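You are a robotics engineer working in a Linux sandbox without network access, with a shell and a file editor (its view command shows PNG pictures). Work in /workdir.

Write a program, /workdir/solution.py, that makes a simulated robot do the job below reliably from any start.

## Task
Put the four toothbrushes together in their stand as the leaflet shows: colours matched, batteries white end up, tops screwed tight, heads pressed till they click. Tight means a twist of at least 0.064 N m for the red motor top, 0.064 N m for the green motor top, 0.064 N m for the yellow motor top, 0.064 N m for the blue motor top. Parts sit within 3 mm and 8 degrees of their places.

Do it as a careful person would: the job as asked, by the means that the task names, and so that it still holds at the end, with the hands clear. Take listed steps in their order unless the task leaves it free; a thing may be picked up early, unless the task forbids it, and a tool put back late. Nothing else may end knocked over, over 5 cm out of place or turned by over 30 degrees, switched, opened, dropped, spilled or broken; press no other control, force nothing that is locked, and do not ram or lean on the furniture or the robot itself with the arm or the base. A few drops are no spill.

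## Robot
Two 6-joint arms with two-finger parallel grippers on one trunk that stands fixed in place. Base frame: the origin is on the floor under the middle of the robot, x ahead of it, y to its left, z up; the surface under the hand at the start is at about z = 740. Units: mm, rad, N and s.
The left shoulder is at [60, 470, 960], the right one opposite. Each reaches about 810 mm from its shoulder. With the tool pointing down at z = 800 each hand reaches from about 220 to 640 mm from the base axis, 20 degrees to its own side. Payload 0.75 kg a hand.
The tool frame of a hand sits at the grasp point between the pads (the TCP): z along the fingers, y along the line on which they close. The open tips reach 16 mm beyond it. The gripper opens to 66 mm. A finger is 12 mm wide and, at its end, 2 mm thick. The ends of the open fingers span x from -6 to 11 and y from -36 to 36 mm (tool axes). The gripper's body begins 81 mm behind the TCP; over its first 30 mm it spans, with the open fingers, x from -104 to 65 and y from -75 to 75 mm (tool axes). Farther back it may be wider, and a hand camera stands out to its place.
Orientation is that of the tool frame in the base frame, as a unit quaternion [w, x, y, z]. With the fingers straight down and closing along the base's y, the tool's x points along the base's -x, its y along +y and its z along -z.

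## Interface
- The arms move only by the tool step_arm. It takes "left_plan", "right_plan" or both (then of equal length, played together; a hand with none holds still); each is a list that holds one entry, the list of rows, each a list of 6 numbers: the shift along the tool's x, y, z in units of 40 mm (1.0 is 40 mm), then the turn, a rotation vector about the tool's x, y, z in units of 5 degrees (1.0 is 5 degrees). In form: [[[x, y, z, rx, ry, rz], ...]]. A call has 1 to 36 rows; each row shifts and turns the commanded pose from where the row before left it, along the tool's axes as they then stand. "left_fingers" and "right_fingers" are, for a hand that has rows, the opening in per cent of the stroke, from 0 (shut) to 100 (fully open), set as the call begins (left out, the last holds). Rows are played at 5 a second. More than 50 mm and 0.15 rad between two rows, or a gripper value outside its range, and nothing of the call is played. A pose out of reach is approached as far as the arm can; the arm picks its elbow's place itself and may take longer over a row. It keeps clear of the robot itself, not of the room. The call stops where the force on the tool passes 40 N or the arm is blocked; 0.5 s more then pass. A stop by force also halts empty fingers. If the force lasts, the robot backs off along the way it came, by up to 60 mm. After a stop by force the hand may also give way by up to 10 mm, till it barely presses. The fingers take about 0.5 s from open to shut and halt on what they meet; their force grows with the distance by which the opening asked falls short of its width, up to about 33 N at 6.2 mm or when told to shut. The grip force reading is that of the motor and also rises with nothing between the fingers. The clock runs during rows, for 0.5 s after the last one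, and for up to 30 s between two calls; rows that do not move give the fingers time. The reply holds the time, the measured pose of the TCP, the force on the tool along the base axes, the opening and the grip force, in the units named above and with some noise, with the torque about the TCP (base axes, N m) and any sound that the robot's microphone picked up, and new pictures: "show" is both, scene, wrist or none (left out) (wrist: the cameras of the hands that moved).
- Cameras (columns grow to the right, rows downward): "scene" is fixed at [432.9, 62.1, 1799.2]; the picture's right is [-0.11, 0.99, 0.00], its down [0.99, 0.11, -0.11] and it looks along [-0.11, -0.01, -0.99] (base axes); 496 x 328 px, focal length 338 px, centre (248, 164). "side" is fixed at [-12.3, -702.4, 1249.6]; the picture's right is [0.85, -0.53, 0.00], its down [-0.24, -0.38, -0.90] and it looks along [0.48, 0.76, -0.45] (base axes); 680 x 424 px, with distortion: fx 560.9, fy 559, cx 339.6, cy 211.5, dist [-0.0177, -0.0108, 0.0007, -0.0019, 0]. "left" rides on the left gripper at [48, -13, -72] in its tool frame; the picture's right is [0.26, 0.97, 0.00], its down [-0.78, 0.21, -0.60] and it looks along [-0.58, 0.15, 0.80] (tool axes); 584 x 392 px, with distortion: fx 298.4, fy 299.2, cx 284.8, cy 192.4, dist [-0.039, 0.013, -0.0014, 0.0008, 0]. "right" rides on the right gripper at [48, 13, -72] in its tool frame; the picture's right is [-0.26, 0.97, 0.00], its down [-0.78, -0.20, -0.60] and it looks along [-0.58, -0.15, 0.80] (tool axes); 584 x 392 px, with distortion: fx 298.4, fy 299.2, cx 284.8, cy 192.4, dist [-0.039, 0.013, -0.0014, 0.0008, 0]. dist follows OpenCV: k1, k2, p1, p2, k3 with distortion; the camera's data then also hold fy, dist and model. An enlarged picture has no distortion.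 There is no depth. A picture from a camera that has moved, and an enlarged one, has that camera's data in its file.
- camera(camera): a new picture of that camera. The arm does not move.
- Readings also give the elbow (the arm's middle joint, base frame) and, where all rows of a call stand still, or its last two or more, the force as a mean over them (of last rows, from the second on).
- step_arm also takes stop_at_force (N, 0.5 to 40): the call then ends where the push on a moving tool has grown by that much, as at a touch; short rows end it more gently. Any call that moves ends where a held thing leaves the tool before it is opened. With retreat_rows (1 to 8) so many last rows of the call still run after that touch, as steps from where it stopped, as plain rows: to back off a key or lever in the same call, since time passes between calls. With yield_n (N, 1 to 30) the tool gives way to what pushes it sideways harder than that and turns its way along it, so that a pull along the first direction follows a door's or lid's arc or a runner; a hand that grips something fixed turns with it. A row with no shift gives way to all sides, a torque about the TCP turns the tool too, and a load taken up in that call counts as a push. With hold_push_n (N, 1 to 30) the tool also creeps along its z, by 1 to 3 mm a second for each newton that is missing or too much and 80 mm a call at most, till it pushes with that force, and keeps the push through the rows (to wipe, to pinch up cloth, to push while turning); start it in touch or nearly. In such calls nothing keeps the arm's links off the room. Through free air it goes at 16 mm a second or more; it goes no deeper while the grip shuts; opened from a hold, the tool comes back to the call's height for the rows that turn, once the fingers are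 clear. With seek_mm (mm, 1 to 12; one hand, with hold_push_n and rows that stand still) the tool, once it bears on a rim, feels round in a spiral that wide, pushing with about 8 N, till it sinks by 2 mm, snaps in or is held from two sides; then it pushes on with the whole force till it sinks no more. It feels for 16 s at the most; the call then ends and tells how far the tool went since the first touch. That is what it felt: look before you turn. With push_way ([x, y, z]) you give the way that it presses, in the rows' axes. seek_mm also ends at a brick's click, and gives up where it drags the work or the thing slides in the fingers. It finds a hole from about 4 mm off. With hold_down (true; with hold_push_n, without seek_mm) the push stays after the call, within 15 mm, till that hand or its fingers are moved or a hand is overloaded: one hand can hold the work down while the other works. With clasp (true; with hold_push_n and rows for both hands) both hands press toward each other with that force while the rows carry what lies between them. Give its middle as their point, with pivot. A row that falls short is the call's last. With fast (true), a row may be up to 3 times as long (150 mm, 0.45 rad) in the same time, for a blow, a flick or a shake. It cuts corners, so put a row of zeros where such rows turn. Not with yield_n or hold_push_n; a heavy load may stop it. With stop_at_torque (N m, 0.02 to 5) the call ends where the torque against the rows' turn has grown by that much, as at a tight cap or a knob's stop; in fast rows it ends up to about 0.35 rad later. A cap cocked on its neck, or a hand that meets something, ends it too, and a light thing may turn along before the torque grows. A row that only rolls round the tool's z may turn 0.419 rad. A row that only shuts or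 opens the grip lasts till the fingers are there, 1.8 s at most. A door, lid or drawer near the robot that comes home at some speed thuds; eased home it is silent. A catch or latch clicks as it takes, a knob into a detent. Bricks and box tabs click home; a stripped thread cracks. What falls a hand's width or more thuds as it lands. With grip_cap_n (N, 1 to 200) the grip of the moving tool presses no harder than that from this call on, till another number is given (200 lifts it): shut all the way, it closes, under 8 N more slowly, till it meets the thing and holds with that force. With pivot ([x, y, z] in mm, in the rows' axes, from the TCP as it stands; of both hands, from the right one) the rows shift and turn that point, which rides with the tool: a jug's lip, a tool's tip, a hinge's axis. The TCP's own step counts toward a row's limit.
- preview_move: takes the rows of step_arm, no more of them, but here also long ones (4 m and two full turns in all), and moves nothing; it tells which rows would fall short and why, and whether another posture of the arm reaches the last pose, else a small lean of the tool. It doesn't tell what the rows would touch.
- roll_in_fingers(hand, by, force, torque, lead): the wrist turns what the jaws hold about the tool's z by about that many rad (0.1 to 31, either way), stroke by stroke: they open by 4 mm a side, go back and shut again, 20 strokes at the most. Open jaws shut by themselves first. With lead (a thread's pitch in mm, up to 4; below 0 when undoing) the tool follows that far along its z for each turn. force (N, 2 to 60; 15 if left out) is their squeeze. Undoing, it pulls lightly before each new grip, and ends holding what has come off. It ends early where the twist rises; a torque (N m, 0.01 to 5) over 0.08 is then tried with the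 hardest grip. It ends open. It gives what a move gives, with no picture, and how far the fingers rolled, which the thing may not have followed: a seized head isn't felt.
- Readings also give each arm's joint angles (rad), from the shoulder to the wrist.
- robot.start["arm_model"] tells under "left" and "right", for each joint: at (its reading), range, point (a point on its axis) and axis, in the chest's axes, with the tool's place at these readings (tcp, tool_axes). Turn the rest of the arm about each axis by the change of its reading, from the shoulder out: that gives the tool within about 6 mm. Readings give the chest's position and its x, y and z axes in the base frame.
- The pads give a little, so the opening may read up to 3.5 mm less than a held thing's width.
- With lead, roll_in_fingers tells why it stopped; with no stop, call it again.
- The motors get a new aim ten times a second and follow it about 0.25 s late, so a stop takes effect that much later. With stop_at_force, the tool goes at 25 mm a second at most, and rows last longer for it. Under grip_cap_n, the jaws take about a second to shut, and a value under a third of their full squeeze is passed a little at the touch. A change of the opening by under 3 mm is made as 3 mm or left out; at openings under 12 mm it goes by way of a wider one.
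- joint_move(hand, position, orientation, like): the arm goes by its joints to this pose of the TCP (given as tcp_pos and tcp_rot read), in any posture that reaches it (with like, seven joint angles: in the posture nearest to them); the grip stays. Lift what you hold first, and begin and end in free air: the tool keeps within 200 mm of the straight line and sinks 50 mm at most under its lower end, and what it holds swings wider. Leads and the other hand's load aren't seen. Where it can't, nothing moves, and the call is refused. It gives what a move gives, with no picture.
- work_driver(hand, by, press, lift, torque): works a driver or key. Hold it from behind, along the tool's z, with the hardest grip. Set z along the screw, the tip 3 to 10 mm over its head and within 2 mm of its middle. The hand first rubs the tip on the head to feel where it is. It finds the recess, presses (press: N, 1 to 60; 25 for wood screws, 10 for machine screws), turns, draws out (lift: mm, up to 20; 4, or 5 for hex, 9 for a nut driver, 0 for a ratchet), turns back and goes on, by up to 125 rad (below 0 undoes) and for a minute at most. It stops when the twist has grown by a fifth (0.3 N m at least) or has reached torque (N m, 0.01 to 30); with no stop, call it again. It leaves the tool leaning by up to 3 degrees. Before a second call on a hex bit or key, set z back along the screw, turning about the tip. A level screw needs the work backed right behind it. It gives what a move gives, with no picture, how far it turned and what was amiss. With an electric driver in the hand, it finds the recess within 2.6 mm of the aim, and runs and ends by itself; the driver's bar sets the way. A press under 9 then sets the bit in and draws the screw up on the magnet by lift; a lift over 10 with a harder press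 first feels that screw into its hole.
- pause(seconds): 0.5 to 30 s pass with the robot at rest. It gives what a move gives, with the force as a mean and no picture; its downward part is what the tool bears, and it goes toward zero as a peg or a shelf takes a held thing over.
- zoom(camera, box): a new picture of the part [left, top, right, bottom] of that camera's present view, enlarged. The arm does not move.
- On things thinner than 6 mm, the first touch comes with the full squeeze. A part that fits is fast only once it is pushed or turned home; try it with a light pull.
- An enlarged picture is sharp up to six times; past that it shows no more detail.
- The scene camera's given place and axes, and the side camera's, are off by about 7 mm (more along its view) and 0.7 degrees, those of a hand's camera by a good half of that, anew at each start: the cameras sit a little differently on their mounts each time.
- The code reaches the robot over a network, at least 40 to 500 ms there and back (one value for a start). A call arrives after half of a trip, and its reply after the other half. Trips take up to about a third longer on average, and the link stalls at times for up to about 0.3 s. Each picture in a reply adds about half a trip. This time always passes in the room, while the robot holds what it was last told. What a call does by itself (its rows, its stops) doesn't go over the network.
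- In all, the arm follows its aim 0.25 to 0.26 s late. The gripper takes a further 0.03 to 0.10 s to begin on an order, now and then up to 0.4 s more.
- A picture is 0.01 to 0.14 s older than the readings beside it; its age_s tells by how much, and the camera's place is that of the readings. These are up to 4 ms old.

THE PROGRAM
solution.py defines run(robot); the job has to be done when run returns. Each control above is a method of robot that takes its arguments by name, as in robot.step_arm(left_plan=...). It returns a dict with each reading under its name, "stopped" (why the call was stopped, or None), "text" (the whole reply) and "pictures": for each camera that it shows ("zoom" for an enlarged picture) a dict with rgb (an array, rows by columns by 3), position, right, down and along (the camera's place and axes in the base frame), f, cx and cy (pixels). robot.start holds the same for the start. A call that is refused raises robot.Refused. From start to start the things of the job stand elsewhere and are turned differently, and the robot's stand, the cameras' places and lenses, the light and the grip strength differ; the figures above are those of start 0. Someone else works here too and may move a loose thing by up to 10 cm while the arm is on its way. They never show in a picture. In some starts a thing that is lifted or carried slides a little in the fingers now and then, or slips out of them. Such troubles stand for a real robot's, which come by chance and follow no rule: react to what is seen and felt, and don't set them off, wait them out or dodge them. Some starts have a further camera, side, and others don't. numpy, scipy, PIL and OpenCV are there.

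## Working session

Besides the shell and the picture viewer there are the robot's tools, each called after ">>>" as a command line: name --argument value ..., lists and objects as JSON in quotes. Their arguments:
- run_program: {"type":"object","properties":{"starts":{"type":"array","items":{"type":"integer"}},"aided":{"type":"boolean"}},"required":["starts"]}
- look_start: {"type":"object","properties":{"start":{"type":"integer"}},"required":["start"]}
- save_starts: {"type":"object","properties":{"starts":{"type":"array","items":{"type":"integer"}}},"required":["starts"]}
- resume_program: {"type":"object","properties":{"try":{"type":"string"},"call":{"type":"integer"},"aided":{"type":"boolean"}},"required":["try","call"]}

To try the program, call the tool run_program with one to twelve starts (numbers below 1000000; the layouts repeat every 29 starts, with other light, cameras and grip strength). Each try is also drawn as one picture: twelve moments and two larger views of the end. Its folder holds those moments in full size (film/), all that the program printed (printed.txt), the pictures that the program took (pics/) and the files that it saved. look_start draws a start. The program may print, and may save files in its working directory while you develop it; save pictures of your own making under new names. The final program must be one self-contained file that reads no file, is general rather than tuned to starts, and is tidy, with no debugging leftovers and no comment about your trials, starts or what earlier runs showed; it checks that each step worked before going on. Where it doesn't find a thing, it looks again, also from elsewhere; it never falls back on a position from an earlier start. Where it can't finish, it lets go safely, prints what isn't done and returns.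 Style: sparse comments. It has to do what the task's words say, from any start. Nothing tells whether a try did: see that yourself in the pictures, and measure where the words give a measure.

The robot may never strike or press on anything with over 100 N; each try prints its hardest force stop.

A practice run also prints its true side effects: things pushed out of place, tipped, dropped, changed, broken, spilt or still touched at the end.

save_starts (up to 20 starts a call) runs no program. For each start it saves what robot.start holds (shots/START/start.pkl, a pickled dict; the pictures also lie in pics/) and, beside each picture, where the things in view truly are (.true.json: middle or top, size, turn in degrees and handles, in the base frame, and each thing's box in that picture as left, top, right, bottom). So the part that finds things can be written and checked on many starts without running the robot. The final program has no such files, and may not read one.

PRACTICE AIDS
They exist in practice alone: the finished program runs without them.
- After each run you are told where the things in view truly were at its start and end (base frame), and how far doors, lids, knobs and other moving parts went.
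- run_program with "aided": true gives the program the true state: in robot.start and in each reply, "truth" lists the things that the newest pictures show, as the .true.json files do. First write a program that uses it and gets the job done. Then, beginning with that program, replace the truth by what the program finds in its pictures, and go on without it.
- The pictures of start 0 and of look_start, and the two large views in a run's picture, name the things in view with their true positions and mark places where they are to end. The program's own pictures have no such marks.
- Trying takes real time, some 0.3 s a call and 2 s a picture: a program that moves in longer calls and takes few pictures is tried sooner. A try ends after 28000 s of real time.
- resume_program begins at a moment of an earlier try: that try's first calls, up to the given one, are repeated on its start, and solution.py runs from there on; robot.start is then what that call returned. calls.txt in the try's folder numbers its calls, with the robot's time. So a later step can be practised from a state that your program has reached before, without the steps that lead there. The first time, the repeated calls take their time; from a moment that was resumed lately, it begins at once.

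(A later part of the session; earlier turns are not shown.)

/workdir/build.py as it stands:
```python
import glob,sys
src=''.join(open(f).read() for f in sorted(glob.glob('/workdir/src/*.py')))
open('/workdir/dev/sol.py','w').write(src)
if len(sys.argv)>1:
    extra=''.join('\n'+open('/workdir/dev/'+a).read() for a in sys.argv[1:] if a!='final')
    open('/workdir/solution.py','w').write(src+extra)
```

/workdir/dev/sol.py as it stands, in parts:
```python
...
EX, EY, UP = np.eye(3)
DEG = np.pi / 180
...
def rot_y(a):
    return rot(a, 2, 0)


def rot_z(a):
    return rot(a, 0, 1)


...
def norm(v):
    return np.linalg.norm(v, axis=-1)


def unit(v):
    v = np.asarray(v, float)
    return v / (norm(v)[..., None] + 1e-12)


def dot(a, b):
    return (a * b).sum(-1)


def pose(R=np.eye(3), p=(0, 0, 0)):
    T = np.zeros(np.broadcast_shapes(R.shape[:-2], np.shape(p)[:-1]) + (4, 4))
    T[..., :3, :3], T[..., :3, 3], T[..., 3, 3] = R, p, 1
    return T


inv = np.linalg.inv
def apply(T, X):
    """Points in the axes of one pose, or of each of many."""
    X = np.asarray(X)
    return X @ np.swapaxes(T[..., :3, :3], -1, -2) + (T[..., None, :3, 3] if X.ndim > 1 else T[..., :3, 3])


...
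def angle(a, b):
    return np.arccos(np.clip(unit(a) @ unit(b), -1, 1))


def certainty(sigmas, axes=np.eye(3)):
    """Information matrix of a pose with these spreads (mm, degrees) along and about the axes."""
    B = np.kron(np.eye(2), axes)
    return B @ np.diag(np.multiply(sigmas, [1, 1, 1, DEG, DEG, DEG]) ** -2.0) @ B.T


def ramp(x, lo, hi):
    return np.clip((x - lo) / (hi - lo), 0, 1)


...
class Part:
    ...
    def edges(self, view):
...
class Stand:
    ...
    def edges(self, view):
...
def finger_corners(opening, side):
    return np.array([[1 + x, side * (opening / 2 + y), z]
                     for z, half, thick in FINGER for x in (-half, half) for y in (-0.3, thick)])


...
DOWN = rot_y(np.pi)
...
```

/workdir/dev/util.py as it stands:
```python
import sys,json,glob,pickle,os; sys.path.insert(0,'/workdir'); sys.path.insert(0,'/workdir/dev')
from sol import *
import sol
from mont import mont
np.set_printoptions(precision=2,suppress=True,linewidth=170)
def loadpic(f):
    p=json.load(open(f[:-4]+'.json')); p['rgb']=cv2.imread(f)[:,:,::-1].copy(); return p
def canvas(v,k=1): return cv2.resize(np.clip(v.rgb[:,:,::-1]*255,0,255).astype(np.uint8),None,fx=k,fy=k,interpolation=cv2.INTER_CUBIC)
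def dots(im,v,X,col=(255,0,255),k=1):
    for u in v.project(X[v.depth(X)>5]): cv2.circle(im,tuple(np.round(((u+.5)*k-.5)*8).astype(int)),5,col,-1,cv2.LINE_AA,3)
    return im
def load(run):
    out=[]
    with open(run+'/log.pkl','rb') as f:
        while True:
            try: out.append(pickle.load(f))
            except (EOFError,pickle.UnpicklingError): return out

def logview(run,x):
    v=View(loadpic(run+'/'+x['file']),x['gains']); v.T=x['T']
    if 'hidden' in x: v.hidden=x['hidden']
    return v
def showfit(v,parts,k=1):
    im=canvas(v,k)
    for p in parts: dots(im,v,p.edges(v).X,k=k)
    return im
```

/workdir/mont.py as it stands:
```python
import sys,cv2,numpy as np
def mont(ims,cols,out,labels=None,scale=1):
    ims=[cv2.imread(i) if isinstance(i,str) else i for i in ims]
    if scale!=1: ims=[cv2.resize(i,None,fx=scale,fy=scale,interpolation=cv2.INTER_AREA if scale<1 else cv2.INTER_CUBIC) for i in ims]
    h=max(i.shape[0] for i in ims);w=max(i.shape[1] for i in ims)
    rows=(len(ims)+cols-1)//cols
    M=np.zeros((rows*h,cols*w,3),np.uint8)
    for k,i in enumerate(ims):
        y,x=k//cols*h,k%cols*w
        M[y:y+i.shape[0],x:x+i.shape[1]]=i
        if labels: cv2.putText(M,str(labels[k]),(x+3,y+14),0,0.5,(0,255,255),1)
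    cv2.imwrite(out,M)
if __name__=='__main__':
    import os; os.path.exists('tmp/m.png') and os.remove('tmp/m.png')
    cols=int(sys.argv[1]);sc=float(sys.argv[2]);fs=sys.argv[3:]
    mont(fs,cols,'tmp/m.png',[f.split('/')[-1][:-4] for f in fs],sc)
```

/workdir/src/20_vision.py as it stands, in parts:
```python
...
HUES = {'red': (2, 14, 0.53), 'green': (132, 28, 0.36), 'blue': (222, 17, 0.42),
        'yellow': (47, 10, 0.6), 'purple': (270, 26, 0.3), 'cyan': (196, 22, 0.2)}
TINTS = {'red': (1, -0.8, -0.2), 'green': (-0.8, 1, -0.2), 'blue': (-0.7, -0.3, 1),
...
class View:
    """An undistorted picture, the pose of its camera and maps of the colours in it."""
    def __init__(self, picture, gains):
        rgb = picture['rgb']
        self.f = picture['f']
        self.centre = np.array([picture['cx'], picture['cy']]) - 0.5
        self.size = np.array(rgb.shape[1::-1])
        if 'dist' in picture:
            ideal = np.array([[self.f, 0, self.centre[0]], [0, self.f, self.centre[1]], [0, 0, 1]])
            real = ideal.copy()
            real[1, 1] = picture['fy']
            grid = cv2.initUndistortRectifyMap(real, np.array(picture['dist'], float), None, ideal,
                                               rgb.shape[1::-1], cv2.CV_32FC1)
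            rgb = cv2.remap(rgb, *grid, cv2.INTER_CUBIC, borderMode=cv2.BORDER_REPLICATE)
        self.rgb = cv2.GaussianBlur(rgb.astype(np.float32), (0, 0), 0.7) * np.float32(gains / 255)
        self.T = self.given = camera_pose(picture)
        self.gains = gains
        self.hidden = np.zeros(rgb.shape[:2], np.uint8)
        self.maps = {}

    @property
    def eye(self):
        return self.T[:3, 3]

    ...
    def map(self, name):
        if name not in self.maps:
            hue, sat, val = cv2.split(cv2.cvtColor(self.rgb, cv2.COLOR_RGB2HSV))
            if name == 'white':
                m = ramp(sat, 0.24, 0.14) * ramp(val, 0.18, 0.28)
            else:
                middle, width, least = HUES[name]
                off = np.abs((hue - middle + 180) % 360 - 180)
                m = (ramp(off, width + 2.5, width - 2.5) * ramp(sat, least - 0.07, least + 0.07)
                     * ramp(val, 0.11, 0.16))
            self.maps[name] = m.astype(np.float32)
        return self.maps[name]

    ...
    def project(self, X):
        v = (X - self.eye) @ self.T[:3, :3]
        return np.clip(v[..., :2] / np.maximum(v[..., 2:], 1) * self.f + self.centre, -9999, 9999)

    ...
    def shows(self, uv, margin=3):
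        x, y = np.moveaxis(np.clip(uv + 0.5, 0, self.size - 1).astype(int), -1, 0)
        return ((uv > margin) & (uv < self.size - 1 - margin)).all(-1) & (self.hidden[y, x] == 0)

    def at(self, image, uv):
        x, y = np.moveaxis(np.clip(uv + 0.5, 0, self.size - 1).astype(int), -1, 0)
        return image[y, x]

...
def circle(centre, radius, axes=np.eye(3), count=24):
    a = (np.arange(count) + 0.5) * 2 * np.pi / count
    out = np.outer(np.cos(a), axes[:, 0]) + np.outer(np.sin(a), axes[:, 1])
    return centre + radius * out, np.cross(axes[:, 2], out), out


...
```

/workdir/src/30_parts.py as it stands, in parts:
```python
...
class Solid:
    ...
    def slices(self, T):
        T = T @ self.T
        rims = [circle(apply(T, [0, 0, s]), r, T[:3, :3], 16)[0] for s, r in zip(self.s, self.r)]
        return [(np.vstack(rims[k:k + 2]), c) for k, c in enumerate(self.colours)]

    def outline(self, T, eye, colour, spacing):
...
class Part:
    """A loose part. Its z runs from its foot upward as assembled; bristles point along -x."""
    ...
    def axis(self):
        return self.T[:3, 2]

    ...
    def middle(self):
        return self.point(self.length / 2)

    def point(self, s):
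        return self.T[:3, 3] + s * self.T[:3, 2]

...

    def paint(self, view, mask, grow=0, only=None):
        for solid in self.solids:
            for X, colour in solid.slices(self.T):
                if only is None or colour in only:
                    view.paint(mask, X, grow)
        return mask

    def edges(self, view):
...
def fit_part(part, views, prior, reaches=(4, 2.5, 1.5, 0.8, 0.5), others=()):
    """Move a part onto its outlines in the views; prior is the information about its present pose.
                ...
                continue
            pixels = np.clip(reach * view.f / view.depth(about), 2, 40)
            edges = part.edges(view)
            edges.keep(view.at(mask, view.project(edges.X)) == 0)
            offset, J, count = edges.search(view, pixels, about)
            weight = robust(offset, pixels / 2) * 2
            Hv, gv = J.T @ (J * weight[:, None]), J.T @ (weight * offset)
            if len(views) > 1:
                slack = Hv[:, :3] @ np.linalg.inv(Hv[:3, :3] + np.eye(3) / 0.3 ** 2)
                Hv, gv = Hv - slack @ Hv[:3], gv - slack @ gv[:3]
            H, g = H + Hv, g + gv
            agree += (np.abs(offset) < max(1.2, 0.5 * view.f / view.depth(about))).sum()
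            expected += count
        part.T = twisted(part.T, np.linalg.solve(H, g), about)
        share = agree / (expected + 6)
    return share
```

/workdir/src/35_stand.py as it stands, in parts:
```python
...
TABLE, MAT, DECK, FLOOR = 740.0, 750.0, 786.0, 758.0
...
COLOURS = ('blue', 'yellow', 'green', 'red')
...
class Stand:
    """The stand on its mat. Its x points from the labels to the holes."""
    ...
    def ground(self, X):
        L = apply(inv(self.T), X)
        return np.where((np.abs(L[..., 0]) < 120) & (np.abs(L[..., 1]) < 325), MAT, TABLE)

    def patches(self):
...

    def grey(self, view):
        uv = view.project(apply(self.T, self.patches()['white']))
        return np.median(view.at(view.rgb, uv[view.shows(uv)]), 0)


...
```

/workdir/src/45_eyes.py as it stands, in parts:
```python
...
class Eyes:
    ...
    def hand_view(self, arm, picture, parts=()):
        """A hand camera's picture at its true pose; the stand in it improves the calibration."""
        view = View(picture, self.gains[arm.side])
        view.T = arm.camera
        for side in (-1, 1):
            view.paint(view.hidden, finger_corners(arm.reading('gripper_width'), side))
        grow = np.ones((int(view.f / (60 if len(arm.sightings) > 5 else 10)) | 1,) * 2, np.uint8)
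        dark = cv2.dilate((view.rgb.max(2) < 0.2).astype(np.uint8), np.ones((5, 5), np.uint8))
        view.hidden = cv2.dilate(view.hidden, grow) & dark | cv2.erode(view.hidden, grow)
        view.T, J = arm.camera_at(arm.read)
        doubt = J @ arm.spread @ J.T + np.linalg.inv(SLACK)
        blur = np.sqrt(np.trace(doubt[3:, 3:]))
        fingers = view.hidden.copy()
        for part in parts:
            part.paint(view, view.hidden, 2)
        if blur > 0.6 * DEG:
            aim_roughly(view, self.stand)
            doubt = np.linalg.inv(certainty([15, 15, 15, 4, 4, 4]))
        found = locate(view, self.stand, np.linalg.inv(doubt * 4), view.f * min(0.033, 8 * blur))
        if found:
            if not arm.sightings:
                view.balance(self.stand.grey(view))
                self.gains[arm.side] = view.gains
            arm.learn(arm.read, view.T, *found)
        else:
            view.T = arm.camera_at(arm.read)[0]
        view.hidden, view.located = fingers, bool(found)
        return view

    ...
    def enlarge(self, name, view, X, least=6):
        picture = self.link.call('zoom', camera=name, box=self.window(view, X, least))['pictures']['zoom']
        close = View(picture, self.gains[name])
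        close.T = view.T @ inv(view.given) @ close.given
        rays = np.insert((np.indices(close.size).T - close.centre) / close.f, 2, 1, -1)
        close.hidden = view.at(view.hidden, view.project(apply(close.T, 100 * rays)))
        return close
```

View /workdir/tmp/m.png

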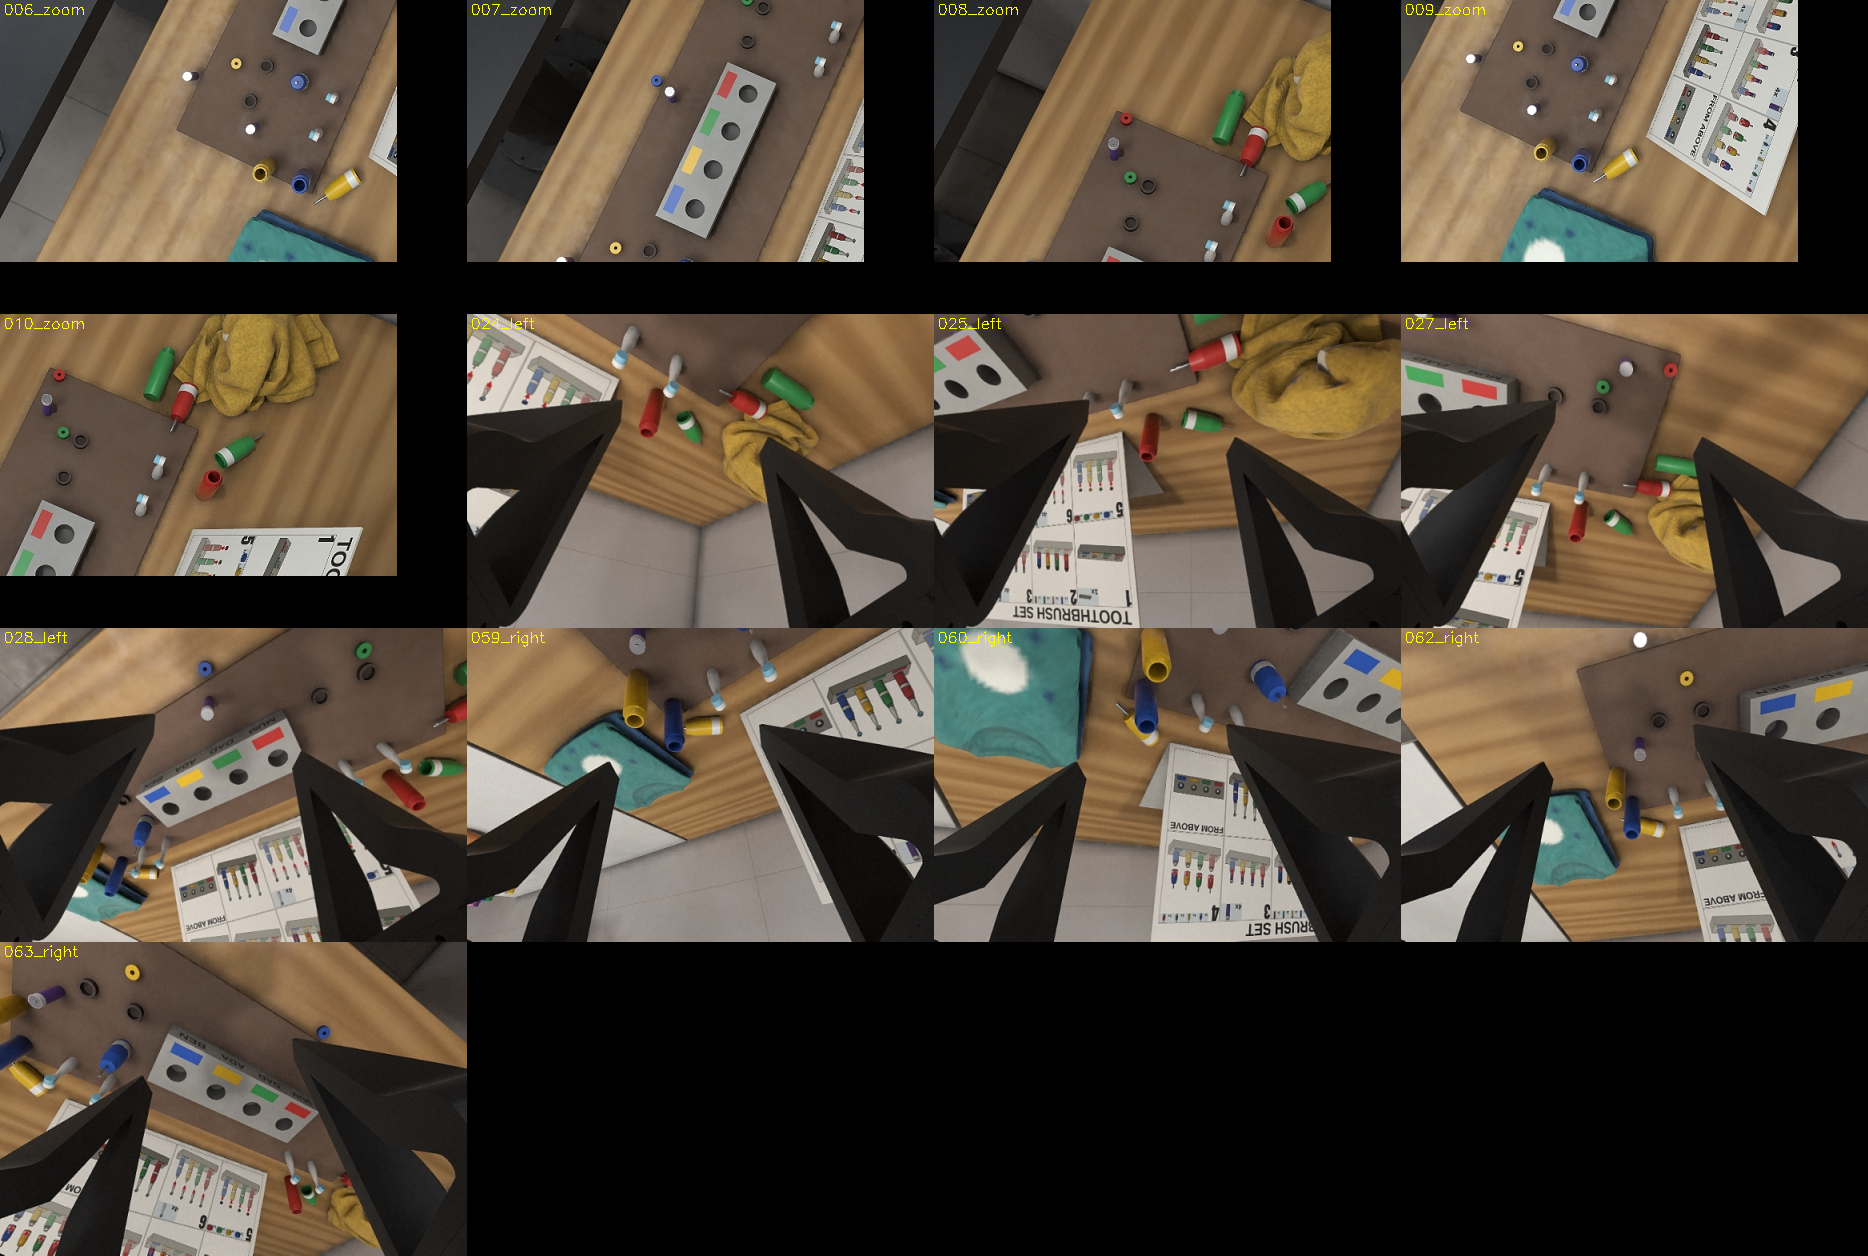

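```bash
cd /workdir
python3 - <<'EOF'
import re
s=open('src/20_vision.py').read()
s=s.replace("""        self.gains = gains
        self.hidden = np.zeros(rgb.shape[:2], np.uint8)
        self.maps = {}
""","""        self.gains, self.doubt = gains, 1.5
        self.hidden = np.zeros(rgb.shape[:2], np.uint8)
        self.maps = {}
""")
s=s.replace("""            if name == 'white':
                m = ramp""","""            if name == 'light':
                m = ramp""")
s=s.replace("""'yellow': (47, 10, 0.6), 'purple': (270, 26, 0.3), 'cyan': (196, 22, 0.2)}""",
"""'yellow': (47, 10, 0.6), 'purple': (270, 26, 0.3), 'cyan': (196, 22, 0.2),
        'towel': (44, 8, 0.6), 'shirt': (188, 28, 0.4)}""")
open('src/20_vision.py','w').write(s)
s=open('src/35_stand.py').read()
s=s.replace("'white'","'light'")
s=s.replace("""        return np.where((np.abs(L[..., 0]) < 120) & (np.abs(L[..., 1]) < 325), MAT, TABLE)
""","""        x, y = np.abs(L[..., 0]), np.abs(L[..., 1])
        return np.select([(x < 40) & (y < 125), (x < 120) & (y < 325)], [DECK, MAT], TABLE)
""")
open('src/35_stand.py','w').write(s)
s=open('src/30_parts.py').read()
s=s.replace("np.eye(3) / 0.3 ** 2","np.eye(3) / view.doubt ** 2")
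open('src/30_parts.py','w').write(s)
s=open('src/45_eyes.py').read()
s=s.replace("view.hidden, view.located = fingers, bool(found)","view.hidden, view.located, view.doubt = fingers, bool(found), 1 if found else 3")
s=s.replace("        close.T = view.T @ inv(view.given) @ close.given\n","        close.T, close.doubt = view.T @ inv(view.given) @ close.given, view.doubt\n")
open('src/45_eyes.py','w').write(s)
EOF
cat > src/50_finding.py <<'EOF'


# ---------------------------------------------------------------- finding things

def grid(x, y, spacing):
    return np.mgrid[x[0]:x[1]:spacing, y[0]:y[1]:spacing, 0:1].reshape(3, -1).T


def around(point, radius, spacing):
    return grid(point[0] + np.array([-radius, radius]), point[1] + np.array([-radius, radius]), spacing)


def rests(kind):
    """The ways in which a part can rest."""
    yaws = rot_z(np.arange(0, 360, 15) * DEG)
    lying = yaws @ rot_y(np.pi / 2)
    if kind == 'head':
        return np.vstack([yaws[::2]] + [lying @ rot_z(a * DEG) for a in (0, 110, 250)])
    if kind == 'ring':
        return np.vstack([[np.eye(3)], lying[:12], yaws @ rot_y(50 * DEG)])
    return np.vstack([[np.eye(3)] if kind == 'top' else [np.eye(3), DOWN], lying])


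def agreement(views, masks, X, name, normals=None):
    """For each set of points, the share that the views show in this colour."""
    shown, seen = np.zeros((2,) + X.shape[:-2])
    for view, mask in zip(views, masks):
        uv = view.project(X)
        weight = view.shows(uv) & (view.at(mask, uv) == 0)
        if normals is not None:
            weight = 2 * weight * ramp(dot(normals, unit(view.eye - X)), 0.1, 0.4)
        shown, seen = shown + (weight * view.at(view.map(name), uv)).mean(-1), seen + weight.mean(-1)
    return shown / (seen + 0.3)


def guesses(part, views, masks, spots, stand):
    """Poses of rest at the spots that explain the colours in the views, with their scores."""
    X, normals, names = part.surface()
    key = X[names == part.colour].mean(0)
    found, nearby = [], {}
    for R in rests(part.kind):
        offsets = (X - key) @ R.T
        height = -((part.hull() - key) @ R[2]).min()
        if round(height) not in nearby:
            middles = spots + np.outer(stand.ground(spots) + height, UP)
            score = agreement(views, masks, middles[:, None] + 4 * np.vstack([np.eye(3), -np.eye(3)]), part.colour)
            best = np.argsort(-score)[:400]
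            nearby[round(height)] = middles[best[score[best] > 0.15]]
        middles = nearby[round(height)]
        score = np.ones(len(middles))
        for name in set(names):
            own = names == name
            score *= agreement(views, masks, middles[:, None] + offsets[own], name,
                               normals[own] @ R.T) ** (1 if name == part.colour else 0.5)
        found += [(value, pose(R, middle - R @ key)) for value, middle in zip(score, middles) if value > 0.15]
    return sorted(found, key=lambda guess: -guess[0])


def resting(part, shift, lift):
    """What is known of the pose of a part that rests somewhere near its present pose."""
    lean = 0.5 if abs(part.axis[2]) > 0.97 and part.kind != 'ring' else 8
    return certainty([shift, shift, lift, lean, lean, 15])


def search(kind, colour, views, spots, stand, others, tries=5):
    """The part that the views show best at one of the spots, beside the others, or None."""
    masks = [np.zeros_like(view.hidden) for view in views]
    for view, mask in zip(views, masks):
        for thing in [stand] + others:
            thing.paint(view, mask, 1)
    best, tried = (0.12, None), []
    for score, T in guesses(Part(kind, colour, np.eye(4)), views, masks, spots, stand):
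        part = Part(kind, colour, T)
        if len(tried) == tries or score < best[0]:
            break
        if any(norm(part.middle - p) < 12 and part.axis @ a > 0.85 for p, a in tried):
            continue
        tried.append((part.middle, part.axis))
        clear = sorted(views, key=lambda view: -view.f / norm(view.eye - part.middle)
                       * view.shows(view.project(part.hull())).mean() ** 2)[:4]
        score *= fit_part(part, clear, resting(part, 5, 2), (5, 3, 2, 1.2), others)
        if score > best[0]:
            best = (score, part)
    search.score = best[0]
    return best[1]
EOF
python3 - <<'EOF'
s=open('/workdir/src/30_parts.py').read()
s=s.replace('''    def paint(self, view, mask, grow=0, only=None):
        for solid in self.solids:
            for X, colour in solid.slices(self.T):
                if only is None or colour in only:
                    view.paint(mask, X, grow)
        return mask
''','''    def hull(self):
        return np.vstack([X for solid in self.solids for X in solid.slices(self.T)])

    def surface(self):
        """Points on the surface in the part's own axes, their normals and their colours."""
        X, normals, names = map(np.concatenate, zip(*[solid.surface() for solid in self.solids]))
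        return X, normals, np.where(names == 'own', self.colour, names)

    def paint(self, view, mask, grow=0):
        for solid in self.solids:
            for X in solid.slices(self.T):
                view.paint(mask, X, grow)
''')
s=s.replace('''        return [(np.vstack(rims[k:k + 2]), c) for k, c in enumerate(self.colours)]
''','''        return [np.vstack(pair) for pair in zip(rims, rims[1:])]

    def surface(self):
        out = circle(0, 1, count=8)[0]
        count = int((self.s[-1] - self.s[0]) / 9) + 2
        rings = [(s, np.interp(s, self.s, self.r), out, self.colours[np.searchsorted(self.s, s) - 1])
                 for s in self.s[0] + (np.arange(count) + 0.5) / count * (self.s[-1] - self.s[0])]
        if self.r[-1] < 9:
            rings += [(self.s[k], 0.7 * self.r[k], 0 * out + way, self.colours[k]) for k, way in ((0, -UP), (-1, UP))]
        X, normals, names = map(np.concatenate, zip(*[(s * UP + r * out, n, [c] * 8) for s, r, n, c in rings if c]))
        return apply(self.T, X), normals @ self.T[:3, :3].T, names
''')
open('/workdir/src/30_parts.py','w').write(s)
s=open('/workdir/src/35_stand.py').read()
s=s.replace('''    def grey(self, view):''','''    def paint(self, view, mask, grow=0):
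        view.paint(mask, apply(self.T, [[x, y, DECK] for x in (-35, -17) for y in (-115, 115)]), grow)

    def grey(self, view):''')
open('/workdir/src/35_stand.py','w').write(s)
EOF
cat > tmp/sv.py <<'EOF'
import sys,time; sys.path.insert(0,'/workdir/dev')
from util import *
def dataset(S):
    run=f'/workdir/runs/024_start{S}'; L=load(run); views=[]; 
    whole=[x for x in L if x['kind']=='shot' and x['tag']=='whole'][0]; st=Stand(whole['stand'])
    def mk(x):
        v=View(loadpic(run+'/'+x['file']),x['gains']); v.T=x['T']; return v
    tiles=[mk(x) for x in L if x['kind']=='shot' and x['tag']=='tile']
    hands=[]; calib=[]
    for k,x in enumerate(L):
        if x['kind']=='view':
            v=mk(x); v.doubt=1 if x['located'] else 3; T=v.T; v.T=x['camera']
            for side in(-1,1): v.paint(v.hidden,finger_corners(x['width'],side),2)
            v.T=T
            if L[k+1]['kind']=='mark': hands.append(v)
            elif not any(y['kind']=='shot' for y in L[k+1:k+3]): calib.append(v)
    truth=[x for x in L if x['kind']=='truth'][0]['things']
    return st,mk(whole),tiles,hands,calib,truth
KN={'brush handle':'handle','motor top':'top','name ring':'ring','battery':'battery','brush head':'head'}
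def compare(parts,truth,off):
    out=[]
    for p in parts:
        c=[t for t in truth if KN.get(t['name'].split(' ',1)[1])==p.kind and (p.kind in('battery','head') or t['name'].startswith(p.colour))]
        if not c: out.append(f'{p}: no truth {p.middle.round()} t{angle(p.axis,UP)/DEG:.0f} s{p.score:.2f}'); continue
        t=min(c,key=lambda t:norm(t['centre']-p.middle)); d=p.middle-t['centre']-off; tilt=angle(p.axis,UP)/DEG
        dt=abs(tilt-t['tilt']); dt=min(dt,abs(180-tilt-t['tilt'])) if p.kind=='ring' else dt
        if norm(d)>5 or dt>8 or p.score<0.3: out.append(f"{p}: d{d.round()} t{tilt:.0f}/{t['tilt']} s{p.score:.2f}")
    return out
if __name__=='__main__':
  for S in map(int,sys.argv[1:]):
    st,whole,tiles,hands,calib,truth=dataset(S); t0=time.time(); parts=[]; spots=grid((210,740),(-450,560),4); views=tiles+hands
    wanted=[(k,c) for k in('top','handle') for c in COLOURS]+[('battery','purple')]*4+[('head','cyan')]*4+[('ring',c) for c in COLOURS]
    for k,c in wanted:
        p=search(k,c,views,spots,st,parts)
        if p: p.score=search.score; parts.append(p)
        else: print('  missing',k,c)
    off=np.median([p.middle-min((t['centre'] for t in truth),key=lambda c:norm(c-p.middle)) for p in parts],0)
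    print(S,'t',round(time.time()-t0),'off',off.round(1),'min',round(min(p.score for p in parts),2),*compare(parts,truth,off),sep=' | ')
    pickle.dump((st.T,[(p.kind,p.colour,p.T) for p in parts]),open(f'/workdir/tmp/found{S}.pkl','wb'))
EOF
python3 build.py && python3 tmp/sv.py 16 1
```

```text
  missing battery purple
  missing head cyan
  missing head cyan
  missing head cyan
  missing head cyan
  missing ring yellow
16 | t | 52 | off | [ 0.7 -6.5 -0.7] | min | 0.18 | blue top: no truth [ 506. -173.  788.] t0 s0.41 | yellow top: no truth [ 627. -299.  752.] t91 s0.31 | red top: d[-0.  2. -5.] t82/82 s0.46 | blue handle: d[-0. -3.  1.] t1/0 s0.18 | yellow handle: d[ 4. -4. -2.] t180/0 s0.23 | blue ring: d[-1. -1.  4.] t34/0 s0.51 | red ring: d[-1.  0.  4.] t21/0 s0.78
  missing handle blue
  missing handle yellow
  missing battery purple
  missing head cyan
  missing head cyan
  missing head cyan
  missing head cyan
  missing ring yellow
1 | t | 53 | off | [ 5.3 -3.1 -0.8] | min | 0.14 | blue top: no truth [ 635. -264.  750.] t102 s0.23 | yellow top: no truth [ 527. -222.  762.] t90 s0.46 | green top: d[ 1. -2. -0.] t86/91 s0.20 | red top: d[ 3. -1.  0.] t89/91 s0.14 | green handle: d[ 4. -1. -2.] t179/0 s0.22 | battery: d[-2.  2.  1.] t0/0 s0.29 | battery: d[-5. -1.  1.] t105/90 s0.25 | blue ring: d[  71. -171.   -5.] t88/0 s0.21 | green ring: d[-1.  2.  4.] t36/0 s0.46
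```

```bash
cd /workdir && cat > tmp/sv2.py <<'EOF'
import sys; sys.path.insert(0,'/workdir/tmp')
from sv import *
S=int(sys.argv[1]); st,whole,tiles,hands,calib,truth=dataset(S); V=tiles+hands
parts=[Part(*x) for x in pickle.load(open(f'/workdir/tmp/found{S}.pkl','rb'))[1]]
COL={'light':(200,200,200),'red':(0,0,255),'green':(0,200,0),'blue':(255,0,0),'yellow':(0,220,255),'purple':(200,0,160),'cyan':(255,255,0)}
fs=[]
for i in map(int,sys.argv[2:]):
    v=V[i]; im=canvas(v,1)
    for p in parts: dots(im,v,p.edges(v).X[::2])
    lab=sum(v.map(n)[...,None]*np.array(c) for n,c in COL.items()).clip(0,255).astype(np.uint8); lab[v.hidden>0]=60
    cv2.imwrite(f'tmp/a{i}.png',im); cv2.imwrite(f'tmp/b{i}.png',lab); fs+=[f'tmp/a{i}.png',f'tmp/b{i}.png']; print(i,v.doubt)
import subprocess; subprocess.run(['python3','mont.py','4','0.85']+fs)
EOF
python3 tmp/sv2.py 1 0 4 5 7 9 10
```

```text
0 1.5
4 1.5
5 3
7 1
9 3
10 1
```

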